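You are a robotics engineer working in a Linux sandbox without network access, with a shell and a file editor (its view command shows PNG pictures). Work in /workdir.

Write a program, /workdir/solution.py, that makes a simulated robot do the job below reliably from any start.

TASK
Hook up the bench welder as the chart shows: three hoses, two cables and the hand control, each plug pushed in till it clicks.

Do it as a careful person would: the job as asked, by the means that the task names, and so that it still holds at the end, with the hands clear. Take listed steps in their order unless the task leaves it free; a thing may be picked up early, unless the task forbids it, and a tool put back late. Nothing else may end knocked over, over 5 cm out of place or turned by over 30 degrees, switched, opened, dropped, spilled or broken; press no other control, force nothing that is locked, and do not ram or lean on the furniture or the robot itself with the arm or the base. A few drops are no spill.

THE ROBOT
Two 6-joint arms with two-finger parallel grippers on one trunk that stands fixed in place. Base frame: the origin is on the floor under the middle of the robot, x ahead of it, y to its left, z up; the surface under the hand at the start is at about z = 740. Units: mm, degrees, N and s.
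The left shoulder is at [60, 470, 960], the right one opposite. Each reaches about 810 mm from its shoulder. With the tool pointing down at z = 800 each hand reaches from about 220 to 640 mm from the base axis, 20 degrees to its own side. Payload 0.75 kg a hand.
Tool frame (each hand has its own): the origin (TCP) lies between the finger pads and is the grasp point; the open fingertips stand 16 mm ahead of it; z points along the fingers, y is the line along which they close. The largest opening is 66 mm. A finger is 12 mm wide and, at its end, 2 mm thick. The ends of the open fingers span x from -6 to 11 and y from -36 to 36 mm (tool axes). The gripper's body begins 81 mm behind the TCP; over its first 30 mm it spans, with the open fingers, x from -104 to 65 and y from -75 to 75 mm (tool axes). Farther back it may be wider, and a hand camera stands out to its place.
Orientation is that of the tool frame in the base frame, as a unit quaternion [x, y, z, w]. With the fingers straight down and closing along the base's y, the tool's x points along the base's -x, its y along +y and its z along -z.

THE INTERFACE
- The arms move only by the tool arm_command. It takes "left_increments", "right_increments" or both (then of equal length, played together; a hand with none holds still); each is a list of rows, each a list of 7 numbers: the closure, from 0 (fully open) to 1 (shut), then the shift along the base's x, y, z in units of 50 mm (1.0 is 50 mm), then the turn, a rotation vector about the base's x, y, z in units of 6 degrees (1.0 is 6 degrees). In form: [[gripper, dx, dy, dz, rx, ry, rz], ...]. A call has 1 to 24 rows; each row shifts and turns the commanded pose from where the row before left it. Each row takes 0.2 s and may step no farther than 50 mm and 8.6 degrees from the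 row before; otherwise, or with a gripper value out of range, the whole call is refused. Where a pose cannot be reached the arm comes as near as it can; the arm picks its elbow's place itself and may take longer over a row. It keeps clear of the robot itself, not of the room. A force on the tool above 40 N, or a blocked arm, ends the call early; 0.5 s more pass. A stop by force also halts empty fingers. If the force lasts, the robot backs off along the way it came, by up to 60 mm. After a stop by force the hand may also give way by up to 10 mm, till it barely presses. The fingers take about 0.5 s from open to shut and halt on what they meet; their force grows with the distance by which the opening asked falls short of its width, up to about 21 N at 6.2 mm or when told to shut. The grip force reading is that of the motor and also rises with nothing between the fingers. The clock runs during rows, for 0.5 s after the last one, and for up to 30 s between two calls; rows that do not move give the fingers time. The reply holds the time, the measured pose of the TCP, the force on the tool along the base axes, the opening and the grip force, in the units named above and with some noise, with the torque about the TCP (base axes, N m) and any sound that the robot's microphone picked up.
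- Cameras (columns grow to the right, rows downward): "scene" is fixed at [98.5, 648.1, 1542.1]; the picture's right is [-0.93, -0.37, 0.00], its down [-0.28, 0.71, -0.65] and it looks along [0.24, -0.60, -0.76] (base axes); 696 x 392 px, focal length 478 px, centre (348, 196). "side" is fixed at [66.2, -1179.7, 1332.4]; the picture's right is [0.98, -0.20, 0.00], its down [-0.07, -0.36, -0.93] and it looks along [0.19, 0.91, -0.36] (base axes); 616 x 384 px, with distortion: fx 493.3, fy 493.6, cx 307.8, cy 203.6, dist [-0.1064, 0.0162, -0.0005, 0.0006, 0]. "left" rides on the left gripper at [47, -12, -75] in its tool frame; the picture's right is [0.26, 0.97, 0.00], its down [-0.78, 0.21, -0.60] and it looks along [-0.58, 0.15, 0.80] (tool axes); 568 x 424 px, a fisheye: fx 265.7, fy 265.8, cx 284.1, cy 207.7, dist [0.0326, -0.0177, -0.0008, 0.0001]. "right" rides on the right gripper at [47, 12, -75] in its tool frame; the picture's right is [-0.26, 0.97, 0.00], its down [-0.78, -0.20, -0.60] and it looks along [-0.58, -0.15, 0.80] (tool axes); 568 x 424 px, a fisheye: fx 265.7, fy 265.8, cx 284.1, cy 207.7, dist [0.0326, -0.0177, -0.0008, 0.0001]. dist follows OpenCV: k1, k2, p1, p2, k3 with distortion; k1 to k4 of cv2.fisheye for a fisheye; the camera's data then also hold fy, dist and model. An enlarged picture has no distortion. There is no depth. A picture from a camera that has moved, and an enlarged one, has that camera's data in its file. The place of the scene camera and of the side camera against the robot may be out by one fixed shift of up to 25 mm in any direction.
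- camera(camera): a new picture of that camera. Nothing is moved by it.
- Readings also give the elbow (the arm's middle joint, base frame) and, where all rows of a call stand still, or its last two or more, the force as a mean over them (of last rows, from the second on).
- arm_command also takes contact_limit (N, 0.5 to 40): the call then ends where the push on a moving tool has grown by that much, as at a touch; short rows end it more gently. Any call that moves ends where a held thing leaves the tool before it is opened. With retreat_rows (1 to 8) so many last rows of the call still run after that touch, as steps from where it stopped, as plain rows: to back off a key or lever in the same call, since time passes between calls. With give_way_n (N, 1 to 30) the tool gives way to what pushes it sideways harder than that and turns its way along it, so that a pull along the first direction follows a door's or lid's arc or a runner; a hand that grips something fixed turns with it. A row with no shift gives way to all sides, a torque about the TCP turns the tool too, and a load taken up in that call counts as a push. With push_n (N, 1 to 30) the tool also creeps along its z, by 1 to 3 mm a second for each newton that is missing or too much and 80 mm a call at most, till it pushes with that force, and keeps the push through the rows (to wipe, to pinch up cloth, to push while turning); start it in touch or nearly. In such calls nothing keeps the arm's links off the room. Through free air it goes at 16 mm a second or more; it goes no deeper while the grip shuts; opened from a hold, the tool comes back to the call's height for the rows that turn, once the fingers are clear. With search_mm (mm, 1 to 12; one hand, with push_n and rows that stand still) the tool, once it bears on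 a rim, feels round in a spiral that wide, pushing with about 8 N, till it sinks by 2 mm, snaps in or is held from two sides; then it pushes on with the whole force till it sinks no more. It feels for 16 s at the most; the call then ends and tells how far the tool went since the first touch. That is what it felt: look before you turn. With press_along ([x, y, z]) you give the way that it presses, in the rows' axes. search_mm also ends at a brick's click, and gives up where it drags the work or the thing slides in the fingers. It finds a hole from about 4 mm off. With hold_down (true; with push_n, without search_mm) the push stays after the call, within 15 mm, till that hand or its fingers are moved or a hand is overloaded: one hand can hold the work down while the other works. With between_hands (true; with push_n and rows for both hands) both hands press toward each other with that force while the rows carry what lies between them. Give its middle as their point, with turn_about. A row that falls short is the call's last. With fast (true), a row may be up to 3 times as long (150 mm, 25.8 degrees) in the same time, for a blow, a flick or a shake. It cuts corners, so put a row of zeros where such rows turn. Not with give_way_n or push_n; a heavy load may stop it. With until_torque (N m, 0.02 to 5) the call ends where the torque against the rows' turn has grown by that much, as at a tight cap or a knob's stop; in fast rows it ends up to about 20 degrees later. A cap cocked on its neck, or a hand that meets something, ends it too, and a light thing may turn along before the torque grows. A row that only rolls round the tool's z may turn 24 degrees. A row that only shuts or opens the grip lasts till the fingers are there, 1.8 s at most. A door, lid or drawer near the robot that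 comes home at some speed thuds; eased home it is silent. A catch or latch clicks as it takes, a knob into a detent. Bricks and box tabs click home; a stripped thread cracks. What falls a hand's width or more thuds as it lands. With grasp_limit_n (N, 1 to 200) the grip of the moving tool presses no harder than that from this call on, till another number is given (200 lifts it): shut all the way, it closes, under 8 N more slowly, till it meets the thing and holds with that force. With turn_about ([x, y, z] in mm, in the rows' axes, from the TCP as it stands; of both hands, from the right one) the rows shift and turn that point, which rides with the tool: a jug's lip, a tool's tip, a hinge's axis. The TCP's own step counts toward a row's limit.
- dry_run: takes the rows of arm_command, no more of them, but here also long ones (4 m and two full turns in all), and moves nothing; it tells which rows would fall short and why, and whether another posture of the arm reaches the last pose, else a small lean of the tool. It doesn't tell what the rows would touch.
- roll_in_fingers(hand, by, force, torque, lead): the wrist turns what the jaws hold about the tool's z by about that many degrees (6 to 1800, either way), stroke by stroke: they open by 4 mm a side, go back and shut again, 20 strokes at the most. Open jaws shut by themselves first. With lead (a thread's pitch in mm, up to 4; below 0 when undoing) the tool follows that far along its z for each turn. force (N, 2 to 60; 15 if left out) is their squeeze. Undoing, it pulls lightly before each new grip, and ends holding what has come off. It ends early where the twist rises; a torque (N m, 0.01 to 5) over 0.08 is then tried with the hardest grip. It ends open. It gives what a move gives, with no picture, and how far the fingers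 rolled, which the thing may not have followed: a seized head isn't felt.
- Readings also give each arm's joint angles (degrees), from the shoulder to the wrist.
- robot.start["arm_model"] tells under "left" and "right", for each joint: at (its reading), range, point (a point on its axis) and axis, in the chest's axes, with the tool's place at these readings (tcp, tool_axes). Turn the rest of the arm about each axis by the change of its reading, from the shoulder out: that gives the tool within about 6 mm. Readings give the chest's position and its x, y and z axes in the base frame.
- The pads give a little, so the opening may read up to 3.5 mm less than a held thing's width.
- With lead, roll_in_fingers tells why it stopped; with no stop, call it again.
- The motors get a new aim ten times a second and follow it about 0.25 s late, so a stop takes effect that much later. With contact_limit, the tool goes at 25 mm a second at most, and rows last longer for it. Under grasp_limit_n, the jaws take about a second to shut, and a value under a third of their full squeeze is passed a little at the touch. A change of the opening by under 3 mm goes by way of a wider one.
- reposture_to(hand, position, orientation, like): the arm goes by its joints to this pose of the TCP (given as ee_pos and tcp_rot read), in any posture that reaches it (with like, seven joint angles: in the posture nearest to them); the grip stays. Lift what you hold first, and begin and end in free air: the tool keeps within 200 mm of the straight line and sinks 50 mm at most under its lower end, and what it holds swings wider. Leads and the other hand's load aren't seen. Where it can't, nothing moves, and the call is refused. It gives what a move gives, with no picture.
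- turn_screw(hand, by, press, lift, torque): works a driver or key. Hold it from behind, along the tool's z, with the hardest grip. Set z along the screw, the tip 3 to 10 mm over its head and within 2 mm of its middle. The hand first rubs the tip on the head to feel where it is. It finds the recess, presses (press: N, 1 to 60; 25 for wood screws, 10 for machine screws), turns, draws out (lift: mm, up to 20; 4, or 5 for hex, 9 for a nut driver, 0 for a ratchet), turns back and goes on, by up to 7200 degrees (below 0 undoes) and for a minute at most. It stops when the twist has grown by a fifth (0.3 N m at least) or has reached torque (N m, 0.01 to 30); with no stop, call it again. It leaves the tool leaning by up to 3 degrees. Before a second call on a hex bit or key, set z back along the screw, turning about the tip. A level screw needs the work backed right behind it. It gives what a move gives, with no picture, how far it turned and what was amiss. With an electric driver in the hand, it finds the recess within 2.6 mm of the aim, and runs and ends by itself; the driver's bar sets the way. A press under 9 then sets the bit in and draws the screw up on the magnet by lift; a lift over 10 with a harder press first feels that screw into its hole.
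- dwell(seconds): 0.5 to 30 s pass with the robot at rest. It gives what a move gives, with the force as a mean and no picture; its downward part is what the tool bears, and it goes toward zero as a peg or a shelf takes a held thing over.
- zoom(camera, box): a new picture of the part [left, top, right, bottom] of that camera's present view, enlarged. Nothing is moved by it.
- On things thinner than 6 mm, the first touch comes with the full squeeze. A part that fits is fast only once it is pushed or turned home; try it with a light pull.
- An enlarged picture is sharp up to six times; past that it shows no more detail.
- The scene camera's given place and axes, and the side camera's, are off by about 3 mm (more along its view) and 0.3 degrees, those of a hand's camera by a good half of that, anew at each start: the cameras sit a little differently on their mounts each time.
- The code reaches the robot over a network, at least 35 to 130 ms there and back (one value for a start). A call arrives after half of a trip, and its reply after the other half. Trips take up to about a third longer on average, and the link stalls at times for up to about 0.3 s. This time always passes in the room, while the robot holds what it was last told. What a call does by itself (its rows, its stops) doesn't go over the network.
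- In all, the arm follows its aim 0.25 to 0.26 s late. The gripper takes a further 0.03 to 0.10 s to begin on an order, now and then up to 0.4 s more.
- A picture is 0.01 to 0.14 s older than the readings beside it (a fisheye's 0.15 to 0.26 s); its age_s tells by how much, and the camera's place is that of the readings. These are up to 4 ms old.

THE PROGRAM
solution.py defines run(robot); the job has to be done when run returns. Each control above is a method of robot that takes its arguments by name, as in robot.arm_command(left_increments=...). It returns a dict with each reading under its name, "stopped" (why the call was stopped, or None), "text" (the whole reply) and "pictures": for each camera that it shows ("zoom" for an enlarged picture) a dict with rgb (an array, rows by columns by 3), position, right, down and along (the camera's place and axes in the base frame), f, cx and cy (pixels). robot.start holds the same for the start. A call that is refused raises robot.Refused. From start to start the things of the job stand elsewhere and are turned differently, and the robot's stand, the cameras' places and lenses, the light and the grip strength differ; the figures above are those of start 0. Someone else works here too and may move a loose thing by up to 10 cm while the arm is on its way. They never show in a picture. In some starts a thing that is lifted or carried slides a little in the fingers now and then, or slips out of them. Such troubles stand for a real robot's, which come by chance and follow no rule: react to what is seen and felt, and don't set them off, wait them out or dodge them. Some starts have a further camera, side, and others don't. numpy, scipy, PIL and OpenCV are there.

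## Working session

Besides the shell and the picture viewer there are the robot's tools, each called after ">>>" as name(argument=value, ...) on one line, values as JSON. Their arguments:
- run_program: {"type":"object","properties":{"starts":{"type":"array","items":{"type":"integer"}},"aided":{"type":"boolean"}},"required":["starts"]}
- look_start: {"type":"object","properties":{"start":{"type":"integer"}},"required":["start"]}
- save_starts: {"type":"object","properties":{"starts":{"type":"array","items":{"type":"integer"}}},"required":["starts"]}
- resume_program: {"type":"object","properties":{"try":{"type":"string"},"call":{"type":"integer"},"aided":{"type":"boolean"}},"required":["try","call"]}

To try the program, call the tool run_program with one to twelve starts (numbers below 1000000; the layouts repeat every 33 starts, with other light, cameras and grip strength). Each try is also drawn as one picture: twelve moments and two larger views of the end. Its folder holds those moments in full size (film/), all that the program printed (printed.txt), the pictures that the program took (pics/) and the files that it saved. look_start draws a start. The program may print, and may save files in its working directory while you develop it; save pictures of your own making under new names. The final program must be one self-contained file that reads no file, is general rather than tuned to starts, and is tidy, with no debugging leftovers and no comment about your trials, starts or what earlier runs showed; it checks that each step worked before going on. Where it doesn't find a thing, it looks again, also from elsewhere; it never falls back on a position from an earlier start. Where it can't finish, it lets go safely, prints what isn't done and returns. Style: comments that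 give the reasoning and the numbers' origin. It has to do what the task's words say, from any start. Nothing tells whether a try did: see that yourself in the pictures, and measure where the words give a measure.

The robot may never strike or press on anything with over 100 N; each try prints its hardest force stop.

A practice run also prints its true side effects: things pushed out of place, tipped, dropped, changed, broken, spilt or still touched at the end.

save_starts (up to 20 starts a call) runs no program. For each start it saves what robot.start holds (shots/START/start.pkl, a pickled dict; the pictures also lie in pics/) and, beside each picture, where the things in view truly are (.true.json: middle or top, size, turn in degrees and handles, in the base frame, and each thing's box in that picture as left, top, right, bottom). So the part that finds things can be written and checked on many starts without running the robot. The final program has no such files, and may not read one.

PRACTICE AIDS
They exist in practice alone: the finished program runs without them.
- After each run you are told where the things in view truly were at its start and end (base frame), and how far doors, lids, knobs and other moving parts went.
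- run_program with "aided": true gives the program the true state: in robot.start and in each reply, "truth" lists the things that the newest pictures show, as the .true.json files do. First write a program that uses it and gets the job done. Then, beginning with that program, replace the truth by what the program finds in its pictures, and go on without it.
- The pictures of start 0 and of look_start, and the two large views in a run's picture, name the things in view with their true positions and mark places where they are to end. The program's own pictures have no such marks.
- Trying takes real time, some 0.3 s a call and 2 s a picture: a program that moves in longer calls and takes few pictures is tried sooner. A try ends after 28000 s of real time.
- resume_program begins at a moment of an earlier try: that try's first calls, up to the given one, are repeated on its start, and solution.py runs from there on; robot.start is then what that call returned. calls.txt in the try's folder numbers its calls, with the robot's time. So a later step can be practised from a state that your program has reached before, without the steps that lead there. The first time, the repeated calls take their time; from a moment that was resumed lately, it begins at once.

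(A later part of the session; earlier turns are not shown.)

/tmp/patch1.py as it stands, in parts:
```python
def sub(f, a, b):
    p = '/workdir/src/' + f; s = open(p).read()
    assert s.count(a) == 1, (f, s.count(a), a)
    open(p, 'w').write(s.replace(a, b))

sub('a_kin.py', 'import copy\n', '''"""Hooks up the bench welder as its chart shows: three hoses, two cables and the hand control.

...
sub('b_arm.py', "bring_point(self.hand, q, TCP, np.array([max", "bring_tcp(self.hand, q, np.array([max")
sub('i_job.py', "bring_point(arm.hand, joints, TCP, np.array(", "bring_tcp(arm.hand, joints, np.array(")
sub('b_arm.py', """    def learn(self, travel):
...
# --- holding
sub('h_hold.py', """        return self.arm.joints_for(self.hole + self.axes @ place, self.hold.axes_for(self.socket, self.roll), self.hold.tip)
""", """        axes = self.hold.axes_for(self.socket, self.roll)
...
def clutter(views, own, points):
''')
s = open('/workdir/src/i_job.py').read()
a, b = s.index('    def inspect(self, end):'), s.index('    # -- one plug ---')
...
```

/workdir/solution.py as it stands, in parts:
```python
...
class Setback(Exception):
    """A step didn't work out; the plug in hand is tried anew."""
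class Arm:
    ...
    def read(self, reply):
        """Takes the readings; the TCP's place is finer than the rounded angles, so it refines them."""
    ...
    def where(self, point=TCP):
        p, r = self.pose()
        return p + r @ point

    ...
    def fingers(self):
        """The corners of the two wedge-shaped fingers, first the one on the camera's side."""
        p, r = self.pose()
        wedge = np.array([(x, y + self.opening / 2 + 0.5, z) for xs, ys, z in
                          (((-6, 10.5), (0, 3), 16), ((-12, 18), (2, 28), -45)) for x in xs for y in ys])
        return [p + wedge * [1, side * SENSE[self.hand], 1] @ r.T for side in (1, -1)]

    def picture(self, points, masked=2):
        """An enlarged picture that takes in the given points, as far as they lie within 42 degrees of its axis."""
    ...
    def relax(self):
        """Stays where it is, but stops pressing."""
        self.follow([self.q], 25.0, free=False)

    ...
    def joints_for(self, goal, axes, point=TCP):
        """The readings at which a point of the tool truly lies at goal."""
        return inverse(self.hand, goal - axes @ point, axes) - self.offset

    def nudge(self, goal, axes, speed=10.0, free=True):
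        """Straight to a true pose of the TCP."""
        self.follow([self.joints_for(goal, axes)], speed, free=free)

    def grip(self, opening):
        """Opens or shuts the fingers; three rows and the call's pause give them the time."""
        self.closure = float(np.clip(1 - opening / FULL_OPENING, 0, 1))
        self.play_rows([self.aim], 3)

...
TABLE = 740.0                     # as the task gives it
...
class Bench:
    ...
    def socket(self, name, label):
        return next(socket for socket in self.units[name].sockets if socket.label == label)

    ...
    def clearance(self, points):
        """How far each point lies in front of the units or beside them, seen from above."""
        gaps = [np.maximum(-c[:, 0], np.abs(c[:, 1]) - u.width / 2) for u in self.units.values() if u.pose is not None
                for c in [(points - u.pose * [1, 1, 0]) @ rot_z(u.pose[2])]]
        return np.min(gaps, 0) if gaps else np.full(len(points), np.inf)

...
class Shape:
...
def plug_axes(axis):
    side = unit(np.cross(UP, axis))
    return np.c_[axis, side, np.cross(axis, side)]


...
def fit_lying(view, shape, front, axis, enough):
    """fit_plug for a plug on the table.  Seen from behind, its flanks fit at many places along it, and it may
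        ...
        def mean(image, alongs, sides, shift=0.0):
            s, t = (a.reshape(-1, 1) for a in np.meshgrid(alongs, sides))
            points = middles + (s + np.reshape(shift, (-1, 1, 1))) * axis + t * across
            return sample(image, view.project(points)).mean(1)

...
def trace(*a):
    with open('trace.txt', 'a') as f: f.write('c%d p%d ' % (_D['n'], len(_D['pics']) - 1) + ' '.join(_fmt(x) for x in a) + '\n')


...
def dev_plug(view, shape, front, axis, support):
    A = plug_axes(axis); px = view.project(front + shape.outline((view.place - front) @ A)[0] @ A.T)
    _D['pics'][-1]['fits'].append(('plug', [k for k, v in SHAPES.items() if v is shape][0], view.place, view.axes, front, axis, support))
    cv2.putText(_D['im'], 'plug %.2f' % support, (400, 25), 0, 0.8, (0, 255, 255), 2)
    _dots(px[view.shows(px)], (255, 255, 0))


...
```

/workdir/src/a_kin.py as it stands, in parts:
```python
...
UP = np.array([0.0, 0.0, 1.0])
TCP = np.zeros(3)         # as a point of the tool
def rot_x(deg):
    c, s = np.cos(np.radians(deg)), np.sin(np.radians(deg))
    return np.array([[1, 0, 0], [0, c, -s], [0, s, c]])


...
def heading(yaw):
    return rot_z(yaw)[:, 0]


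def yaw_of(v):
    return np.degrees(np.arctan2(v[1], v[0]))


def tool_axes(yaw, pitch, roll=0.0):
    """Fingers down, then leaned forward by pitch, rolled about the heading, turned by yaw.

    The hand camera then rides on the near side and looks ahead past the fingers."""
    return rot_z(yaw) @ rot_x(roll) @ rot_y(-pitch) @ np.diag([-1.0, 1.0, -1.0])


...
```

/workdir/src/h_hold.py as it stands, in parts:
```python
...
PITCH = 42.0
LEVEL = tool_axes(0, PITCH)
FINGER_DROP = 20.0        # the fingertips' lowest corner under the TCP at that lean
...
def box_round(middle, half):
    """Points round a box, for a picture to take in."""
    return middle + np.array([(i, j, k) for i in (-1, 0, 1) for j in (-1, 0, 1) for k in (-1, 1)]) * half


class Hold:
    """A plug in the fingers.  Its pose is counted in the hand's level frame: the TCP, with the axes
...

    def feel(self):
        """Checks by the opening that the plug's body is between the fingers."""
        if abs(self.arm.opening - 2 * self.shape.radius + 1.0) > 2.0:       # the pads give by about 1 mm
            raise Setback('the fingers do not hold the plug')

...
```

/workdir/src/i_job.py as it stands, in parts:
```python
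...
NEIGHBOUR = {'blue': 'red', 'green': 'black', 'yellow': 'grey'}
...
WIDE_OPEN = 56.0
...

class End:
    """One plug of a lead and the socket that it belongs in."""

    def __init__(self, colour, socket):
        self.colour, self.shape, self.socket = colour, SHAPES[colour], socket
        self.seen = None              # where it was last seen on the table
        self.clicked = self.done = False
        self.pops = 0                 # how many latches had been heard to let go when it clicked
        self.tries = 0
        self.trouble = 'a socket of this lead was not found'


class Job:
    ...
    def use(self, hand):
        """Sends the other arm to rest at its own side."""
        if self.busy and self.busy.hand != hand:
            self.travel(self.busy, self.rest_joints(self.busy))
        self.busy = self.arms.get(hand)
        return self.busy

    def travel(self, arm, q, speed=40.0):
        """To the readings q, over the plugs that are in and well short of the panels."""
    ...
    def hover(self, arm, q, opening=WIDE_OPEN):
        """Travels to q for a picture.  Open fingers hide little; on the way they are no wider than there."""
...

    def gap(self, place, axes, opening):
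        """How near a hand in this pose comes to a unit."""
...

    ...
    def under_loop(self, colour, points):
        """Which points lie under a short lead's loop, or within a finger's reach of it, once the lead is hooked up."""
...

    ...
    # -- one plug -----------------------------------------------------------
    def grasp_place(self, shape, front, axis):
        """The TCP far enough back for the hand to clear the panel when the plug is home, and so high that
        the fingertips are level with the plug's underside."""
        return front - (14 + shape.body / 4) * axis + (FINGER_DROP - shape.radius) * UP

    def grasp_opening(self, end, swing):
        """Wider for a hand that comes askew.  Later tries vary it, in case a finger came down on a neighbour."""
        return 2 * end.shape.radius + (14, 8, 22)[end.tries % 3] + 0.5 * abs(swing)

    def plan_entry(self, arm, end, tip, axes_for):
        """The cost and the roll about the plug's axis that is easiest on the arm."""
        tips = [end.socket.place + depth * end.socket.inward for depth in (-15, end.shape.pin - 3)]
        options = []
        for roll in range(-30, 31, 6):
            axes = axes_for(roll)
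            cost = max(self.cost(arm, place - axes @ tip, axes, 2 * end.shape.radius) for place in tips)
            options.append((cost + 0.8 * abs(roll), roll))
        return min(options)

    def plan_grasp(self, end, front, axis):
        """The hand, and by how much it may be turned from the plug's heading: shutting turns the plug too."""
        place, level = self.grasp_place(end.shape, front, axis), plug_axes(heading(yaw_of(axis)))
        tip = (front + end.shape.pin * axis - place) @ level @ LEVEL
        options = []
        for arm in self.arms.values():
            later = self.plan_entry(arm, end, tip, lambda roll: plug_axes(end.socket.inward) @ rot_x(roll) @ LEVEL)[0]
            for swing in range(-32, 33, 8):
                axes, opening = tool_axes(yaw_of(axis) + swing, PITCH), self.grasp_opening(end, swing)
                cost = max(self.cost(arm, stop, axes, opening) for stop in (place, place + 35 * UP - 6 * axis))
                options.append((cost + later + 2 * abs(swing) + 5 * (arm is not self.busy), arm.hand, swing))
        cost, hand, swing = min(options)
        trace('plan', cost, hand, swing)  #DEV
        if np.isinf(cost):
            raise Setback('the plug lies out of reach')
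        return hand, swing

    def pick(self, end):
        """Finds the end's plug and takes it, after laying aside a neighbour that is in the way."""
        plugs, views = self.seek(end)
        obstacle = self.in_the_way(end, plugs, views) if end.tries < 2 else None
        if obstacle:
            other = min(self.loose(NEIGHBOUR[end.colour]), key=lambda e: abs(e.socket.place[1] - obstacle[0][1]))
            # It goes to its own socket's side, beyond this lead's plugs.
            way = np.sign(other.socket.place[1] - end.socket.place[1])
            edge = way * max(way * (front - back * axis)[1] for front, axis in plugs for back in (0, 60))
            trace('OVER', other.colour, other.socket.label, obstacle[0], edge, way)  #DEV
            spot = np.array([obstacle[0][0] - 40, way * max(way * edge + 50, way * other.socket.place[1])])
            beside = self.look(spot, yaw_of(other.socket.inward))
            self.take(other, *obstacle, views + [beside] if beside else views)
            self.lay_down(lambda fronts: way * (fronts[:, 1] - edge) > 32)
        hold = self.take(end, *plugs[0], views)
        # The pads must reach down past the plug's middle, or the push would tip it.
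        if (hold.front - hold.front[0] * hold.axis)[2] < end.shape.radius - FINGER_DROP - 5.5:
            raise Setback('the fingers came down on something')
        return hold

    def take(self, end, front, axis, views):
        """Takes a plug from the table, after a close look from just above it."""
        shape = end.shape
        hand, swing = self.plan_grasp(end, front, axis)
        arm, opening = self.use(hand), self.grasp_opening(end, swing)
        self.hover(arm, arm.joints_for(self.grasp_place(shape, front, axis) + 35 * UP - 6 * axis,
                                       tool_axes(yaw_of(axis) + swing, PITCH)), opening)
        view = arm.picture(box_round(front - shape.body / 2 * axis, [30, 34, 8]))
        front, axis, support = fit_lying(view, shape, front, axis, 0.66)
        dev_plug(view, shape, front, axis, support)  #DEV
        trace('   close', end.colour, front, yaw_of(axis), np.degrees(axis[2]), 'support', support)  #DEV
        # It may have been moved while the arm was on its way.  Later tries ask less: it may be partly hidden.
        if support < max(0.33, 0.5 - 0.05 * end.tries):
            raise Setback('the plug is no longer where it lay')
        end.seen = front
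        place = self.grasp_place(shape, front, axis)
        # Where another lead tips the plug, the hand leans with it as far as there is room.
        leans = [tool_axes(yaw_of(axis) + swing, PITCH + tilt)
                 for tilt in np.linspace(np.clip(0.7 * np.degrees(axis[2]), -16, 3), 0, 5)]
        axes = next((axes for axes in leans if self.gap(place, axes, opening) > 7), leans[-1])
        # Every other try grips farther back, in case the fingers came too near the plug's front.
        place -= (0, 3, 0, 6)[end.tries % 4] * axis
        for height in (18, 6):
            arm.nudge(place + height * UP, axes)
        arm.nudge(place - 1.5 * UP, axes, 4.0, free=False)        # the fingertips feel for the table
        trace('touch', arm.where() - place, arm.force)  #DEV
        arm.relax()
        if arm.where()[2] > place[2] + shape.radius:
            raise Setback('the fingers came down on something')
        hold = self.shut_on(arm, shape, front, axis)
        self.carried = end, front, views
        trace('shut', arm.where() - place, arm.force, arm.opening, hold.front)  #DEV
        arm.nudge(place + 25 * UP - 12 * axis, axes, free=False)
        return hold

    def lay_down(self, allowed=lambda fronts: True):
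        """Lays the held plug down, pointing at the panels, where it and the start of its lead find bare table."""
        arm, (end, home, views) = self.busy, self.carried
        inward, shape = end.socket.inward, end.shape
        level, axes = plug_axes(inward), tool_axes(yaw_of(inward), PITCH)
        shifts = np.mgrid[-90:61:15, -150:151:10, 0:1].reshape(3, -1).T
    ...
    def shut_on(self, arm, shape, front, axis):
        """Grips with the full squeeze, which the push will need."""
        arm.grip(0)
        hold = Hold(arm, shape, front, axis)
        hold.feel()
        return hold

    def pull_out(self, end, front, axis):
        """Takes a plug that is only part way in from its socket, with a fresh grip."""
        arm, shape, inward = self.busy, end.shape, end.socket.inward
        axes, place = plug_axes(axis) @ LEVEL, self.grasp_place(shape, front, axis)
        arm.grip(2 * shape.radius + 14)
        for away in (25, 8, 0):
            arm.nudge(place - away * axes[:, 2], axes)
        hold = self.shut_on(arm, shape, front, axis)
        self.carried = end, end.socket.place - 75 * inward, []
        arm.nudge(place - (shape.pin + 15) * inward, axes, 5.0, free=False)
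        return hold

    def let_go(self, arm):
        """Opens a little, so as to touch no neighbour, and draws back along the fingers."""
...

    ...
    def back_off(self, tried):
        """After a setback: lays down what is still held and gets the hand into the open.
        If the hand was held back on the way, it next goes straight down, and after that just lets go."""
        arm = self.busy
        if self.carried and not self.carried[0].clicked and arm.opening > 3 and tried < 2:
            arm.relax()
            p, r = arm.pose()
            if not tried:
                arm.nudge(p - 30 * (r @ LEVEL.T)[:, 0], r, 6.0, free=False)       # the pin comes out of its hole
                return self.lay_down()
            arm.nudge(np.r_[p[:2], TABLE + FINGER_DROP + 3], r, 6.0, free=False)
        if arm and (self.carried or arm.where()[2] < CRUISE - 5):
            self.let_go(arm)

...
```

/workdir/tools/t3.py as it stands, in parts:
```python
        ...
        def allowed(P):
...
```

View /workdir/v/a.png

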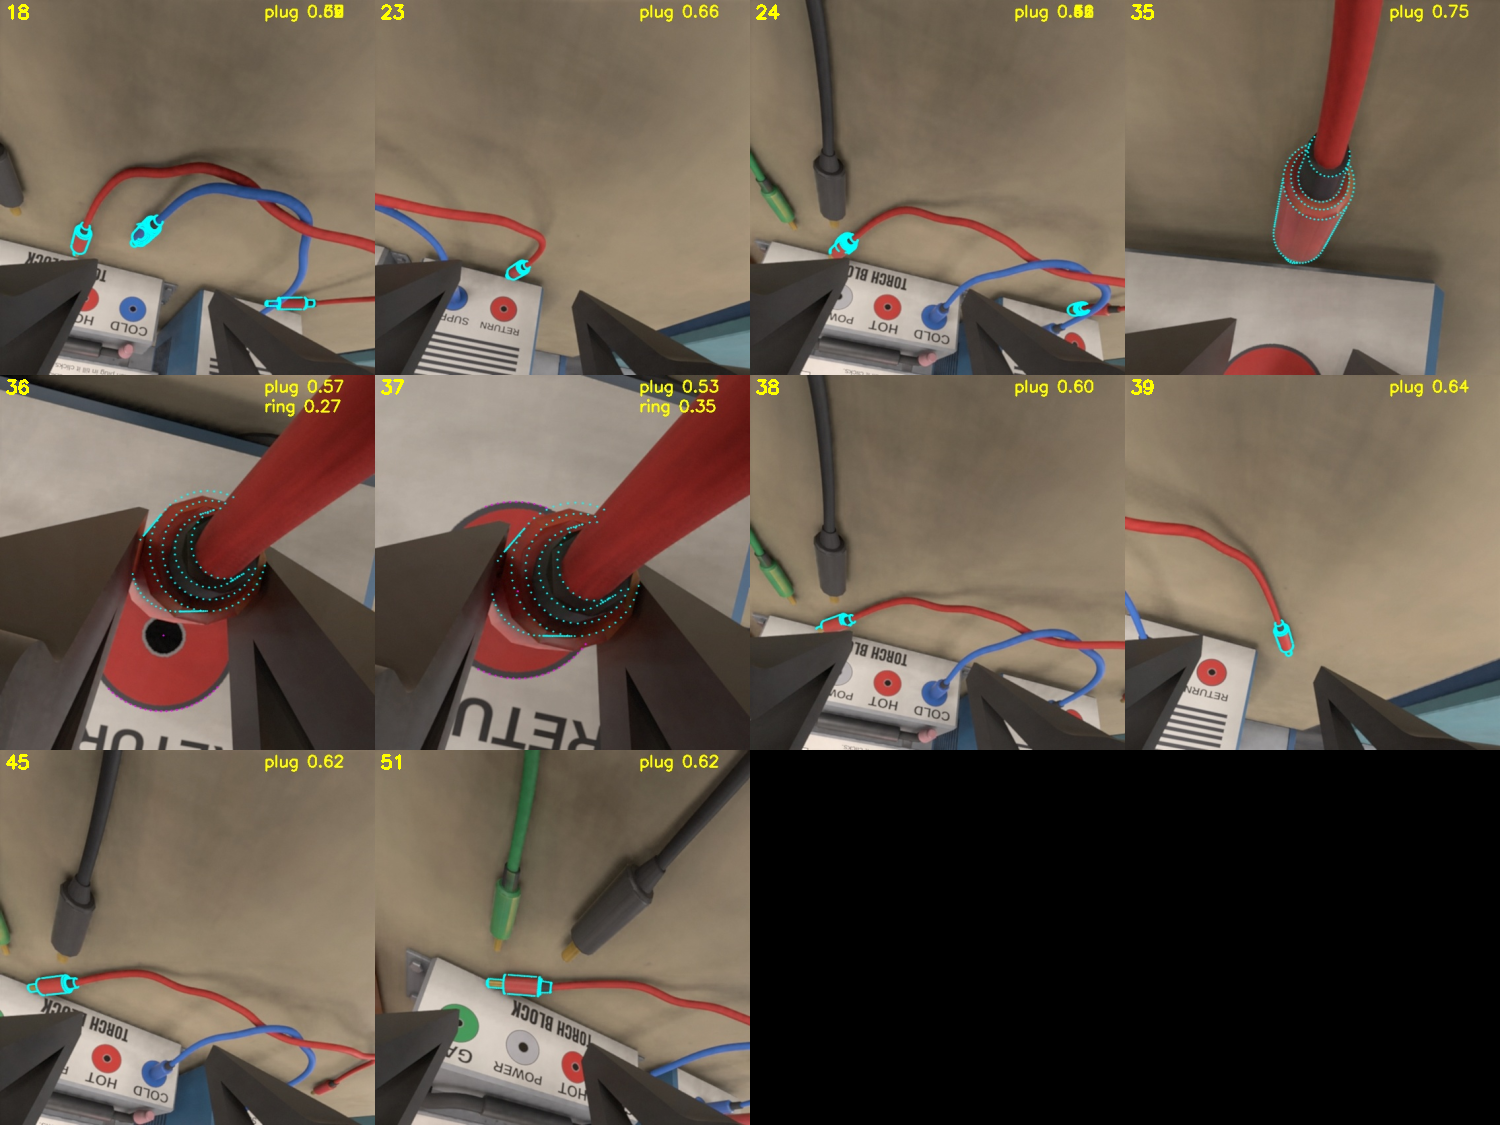

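```bash
cd /workdir; cat > /tmp/patch4.py <<'E'
exec(open('/tmp/patch1.py').read().split("sub('a_kin.py', 'import copy")[0])
s = open('/workdir/src/i_job.py').read()
a, b = s.index('    def grasp_place(self'), s.index('    def plan_entry(self')
s = s[:a] + '''    def grasp_opening(self, end, swing):
        """Wider for a hand that comes askew.  Later tries vary it, in case a finger came down on a neighbour."""
        return 2 * end.shape.radius + (14, 8, 22)[end.tries % 3] + 0.5 * abs(swing)

''' + s[b:]
a, b = s.index('    def plan_grasp(self'), s.index('    def pick(self')
s = s[:a] + '''    def plan_grasp(self, end, front, axis):
        """The hand, by how much it is turned from the plug's heading (shutting turns the plug too), and by how much
        it grips behind the usual place."""
        shape, level = end.shape, plug_axes(heading(yaw_of(axis)))
        tip = (front + shape.pin * axis - grasp_place(shape, front, axis)) @ level @ LEVEL
        # Every other try grips farther back, in case the fingers came too near the plug's front.
        # Only where the units leave no room for that is the lead gripped, 10 to 30 mm behind the sleeve.
        for behind in ((0, 3, 0, 6)[end.tries % 4], *(shape.tail + np.array([-12, -2, 8]))):
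            place, options = grasp_place(shape, front, axis, behind), []
            for arm in self.arms.values():
                later = self.plan_entry(arm, end, tip, lambda roll: plug_axes(end.socket.inward) @ rot_x(roll) @ LEVEL)
                for swing in range(-32, 33, 8):
                    axes, opening = tool_axes(yaw_of(axis) + swing, PITCH), self.grasp_opening(end, swing)
                    cost = max(self.cost(arm, stop, axes, opening) for stop in (place, place + 35 * UP - 6 * axis))
                    options.append((cost + later[0] + 2 * abs(swing) + 5 * (arm is not self.busy), arm.hand, swing))
            cost, hand, swing = min(options)
            trace('plan', cost, hand, swing, behind)  #DEV
            if np.isfinite(cost):
                return hand, swing, behind
        raise Setback('the plug lies out of reach')

''' + s[b:]
a, b = s.index('    def take(self'), s.index('    def pull_out(self')
s = s[:a] + '''    def take(self, end, front, axis, views):
        """Takes a plug from the table, after a close look from just above it."""
        shape = end.shape
        hand, swing, behind = self.plan_grasp(end, front, axis)
        arm, opening = self.use(hand), self.grasp_opening(end, swing)
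        self.hover(arm, arm.joints_for(grasp_place(shape, front, axis, behind) + 35 * UP - 6 * axis,
                                       tool_axes(yaw_of(axis) + swing, PITCH)), opening)
        view = arm.picture(box_round(front - shape.body / 2 * axis, [30, 34, 8]))
        front, axis, support = fit_lying(view, shape, front, axis, 0.66)
        dev_plug(view, shape, front, axis, support)  #DEV
        trace('   close', end.colour, front, yaw_of(axis), np.degrees(axis[2]), 'support', support)  #DEV
        # It may have been moved while the arm was on its way.  Later tries ask less: it may be partly hidden.
        if support < max(0.33, 0.5 - 0.05 * end.tries):
            raise Setback('the plug is no longer where it lay')
        end.seen = front
        place, yaw = grasp_place(shape, front, axis, behind), yaw_of(axis) + swing
        # Where another lead tips the plug, the hand leans with it as far as there is room.
        tilts = np.linspace(np.clip(0.7 * np.degrees(axis[2]), -16, 3), 0, 5)
        leans = [tool_axes(yaw, PITCH + tilt) for tilt in tilts]
        axes = next((axes for axes in leans if self.gap(place, axes, opening) > 7), leans[-1])
        for height in (18, 6):
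            arm.nudge(place + height * UP, axes)
        arm.nudge(place - 1.5 * UP, axes, 4.0, free=False)        # the fingertips feel for the table
        trace('touch', arm.where() - place, arm.force)  #DEV
        arm.relax()
        if arm.where()[2] > place[2] + shape.radius:
            raise Setback('the fingers came down on something')
        arm.grip(0)
        hold, by_lead = Hold(arm, shape, front, axis), behind > shape.body / 2
        trace('shut', arm.where() - place, arm.force, arm.opening, hold.front)  #DEV
        hold.feel(by_lead)
        self.carried = end, front, views
        arm.nudge(place + 25 * UP - 12 * axis, axes, free=False)
        if by_lead:
            # The lead would spring back if it were bent anew, so the plug keeps its heading.
            self.lay_down(heading(yaw), behind=behind)
            raise Setback('the plug lies too near a unit')
        return hold

    def lay_down(self, axis, allowed=lambda fronts: True, behind=0.0):
        """Lays the held plug down along a level axis, where it and the start of its lead find bare table."""
        arm, (end, home, views) = self.busy, self.carried
        shape, level, axes = end.shape, plug_axes(axis), tool_axes(yaw_of(axis), PITCH)
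        shifts = np.mgrid[-90:61:15, -150:151:10, 0:1].reshape(3, -1).T
        fronts = home * [1, 1, 0] + (TABLE + shape.radius) * UP + shifts @ level.T
        patch = np.mgrid[-130:26:4, -24:25:3, 0:1].reshape(3, -1).T @ level.T
        # A lead across the patch covers 4 % of it, and so counts as much as 200 mm of way.
        costs = (5000 * clutter(views, end.colour, fronts[:, None] + patch).mean(1)
                 + np.linalg.norm(shifts, axis=1) + 0.5 * np.abs(fronts[:, 1] - end.socket.place[1]))
        costs += 400 * sum(self.under_loop(c, fronts) for c in NEIGHBOUR if c in self.leads and c != end.colour)
        costs += 1000 * ~(allowed(fronts) & (self.bench.clearance(fronts) > 55) & (fronts[:, 0] > 340))
        front = min((fronts[k] for k in np.argsort(costs)[:60]),
                    key=lambda front: self.cost(arm, grasp_place(shape, front, axis, behind), axes, WIDE_OPEN) > 40)
        place = grasp_place(shape, front, axis, behind)
        trace('lay down', home, front, np.sort(costs)[:3])  #DEV
        self.travel(arm, arm.joints_for(place + 22 * UP, axes), 25.0)
        arm.nudge(place + 2 * UP, axes, 6.0, free=False)
        end.seen = front
        self.let_go(arm)

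''' + s[b:]
open('/workdir/src/i_job.py', 'w').write(s)
sub('i_job.py', "self.lay_down(lambda fronts: way", "self.lay_down(other.socket.inward, lambda fronts: way")
sub('i_job.py', "return self.lay_down()", "return self.lay_down(self.carried[0].socket.inward)")
sub('i_job.py', "self.grasp_place(shape, front, axis)\n        arm.grip(2 * shape.radius + 14)", "grasp_place(shape, front, axis)\n        arm.grip(2 * shape.radius + 14)")
sub('i_job.py', """        hold = self.shut_on(arm, shape, front, axis)
        self.carried = end, end.socket.place""", """        arm.grip(0)
        hold = Hold(arm, shape, front, axis)
        hold.feel()
        self.carried = end, end.socket.place""")
sub('i_job.py', '''class End:
''', '''def grasp_place(shape, front, axis, behind=0.0):
    """The TCP far enough back for the hand to clear the panel when the plug is home, or yet farther behind,
    and so high that the fingertips are level with the plug's underside."""
    return front - (14 + shape.body / 4 + behind) * axis + (FINGER_DROP - shape.radius) * UP


class End:
''')
sub('h_hold.py', '''    def feel(self):
        """Checks by the opening that the plug's body is between the fingers."""
        if abs(self.arm.opening - 2 * self.shape.radius + 1.0) > 2.0:       # the pads give by about 1 mm
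''', '''    def feel(self, by_lead=False):
        """Checks by the opening that the plug's body, or else its lead or sleeve, is between the fingers."""
        width = 2 * self.shape.radius - 1.0       # the pads give by about 1 mm
        if not (1.5 if by_lead else width - 2) < self.arm.opening < width + 2:
''')
E
python3 /tmp/patch4.py && ./build.sh final && awk 'length>120{print NR": "length": "$0}' solution.py; grep -n 'shut_on\|self.grasp_place' solution.py; ./build.sh; tools/tr.sh 036_start144 '^c(19[0-9]|20[0-1]) ' 100 | tail -5;  sed -n 195,200p runs/036_start144/calls.txt | cut -c1-150; sed -n 180,186p runs/035_start121/calls.txt | cut -c1-150
```

```text
1526 solution.py
1621 solution.py
c199 p50 inspect red HOT [-6.4 -0.0 -1.8] 0.1 hole [-0.6 -0.1 0.1] empty True OPEN
c201 p51 plug red 0 [451.5 164.5 747.6] -60.4 1.6 score 1.5 support 0.6 merit 0.2 lead aslant
c201 p51 plan inf left -32
c201 p51 SETBACK the plug lies out of reach
c201 p51 ===== red HOT try 2 [461.0 256.8 795.]
195 377.5 s arm_command
196 379.1 s arm_command
197 379.2 s zoom
198 384.0 s arm_command
199 384.1 s zoom
200 387.5 s arm_command
180 346.1 s arm_command
181 347.7 s arm_command
182 349.3 s arm_command
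183 351.3 s arm_command
184 352.9 s arm_command
185 352.9 s zoom
186 358.1 s arm_command
```

```bash
cd /workdir && ls && wc -l src/* solution.py && cat build.sh && cat /tmp/patch1.py | head -20
```

```text
__pycache__
build.sh
pics
runs
shots
solution.py
src
src_034
start0
tools
v
xlib.py
   133 src/a_kin.py
   188 src/b_arm.py
    79 src/c_view.py
   136 src/d_ring.py
   151 src/e_bench.py
   118 src/f_plug.py
   141 src/g_find.py
   140 src/h_hold.py
   466 src/i_job.py
    69 src/x_dev.py
  1621 solution.py
  3242 total
#!/bin/bash
cd /workdir
if [ "$1" = final ]; then cat src/[a-w]_*.py | grep -v '#DEV' > solution.py; else cat src/[a-x]_*.py > solution.py; fi
python3 -m py_compile solution.py && wc -l solution.py
def sub(f, a, b):
    p = '/workdir/src/' + f; s = open(p).read()
    assert s.count(a) == 1, (f, s.count(a), a)
    open(p, 'w').write(s.replace(a, b))

sub('a_kin.py', 'import copy\n', '''"""Hooks up the bench welder as its chart shows: three hoses, two cables and the hand control.

1. Both hand cameras look along the four units.  The sockets' rings tell where these stand, and also by how much
   the arms' readings are out.
2. Each plug is found on the table by its colour and outline, and gripped from above and behind.
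3. In front of its socket, plug and ring are measured in one picture.  The pin is set into the hole and pushed
   till the microphone hears the latch click.
4. Each socket is looked at after that, and all again at the end.  A plug that is not in is tried anew.

Lengths are in mm, angles in degrees and forces in N; places are in the base frame unless it says otherwise.
"""
import copy
''')
sub('a_kin.py', "# Kinematics.  Lengths (mm) and ranges (degrees) are those of the arm_model.", "# Kinematics.  The lengths and ranges are those of the robot's arm_model.")
```

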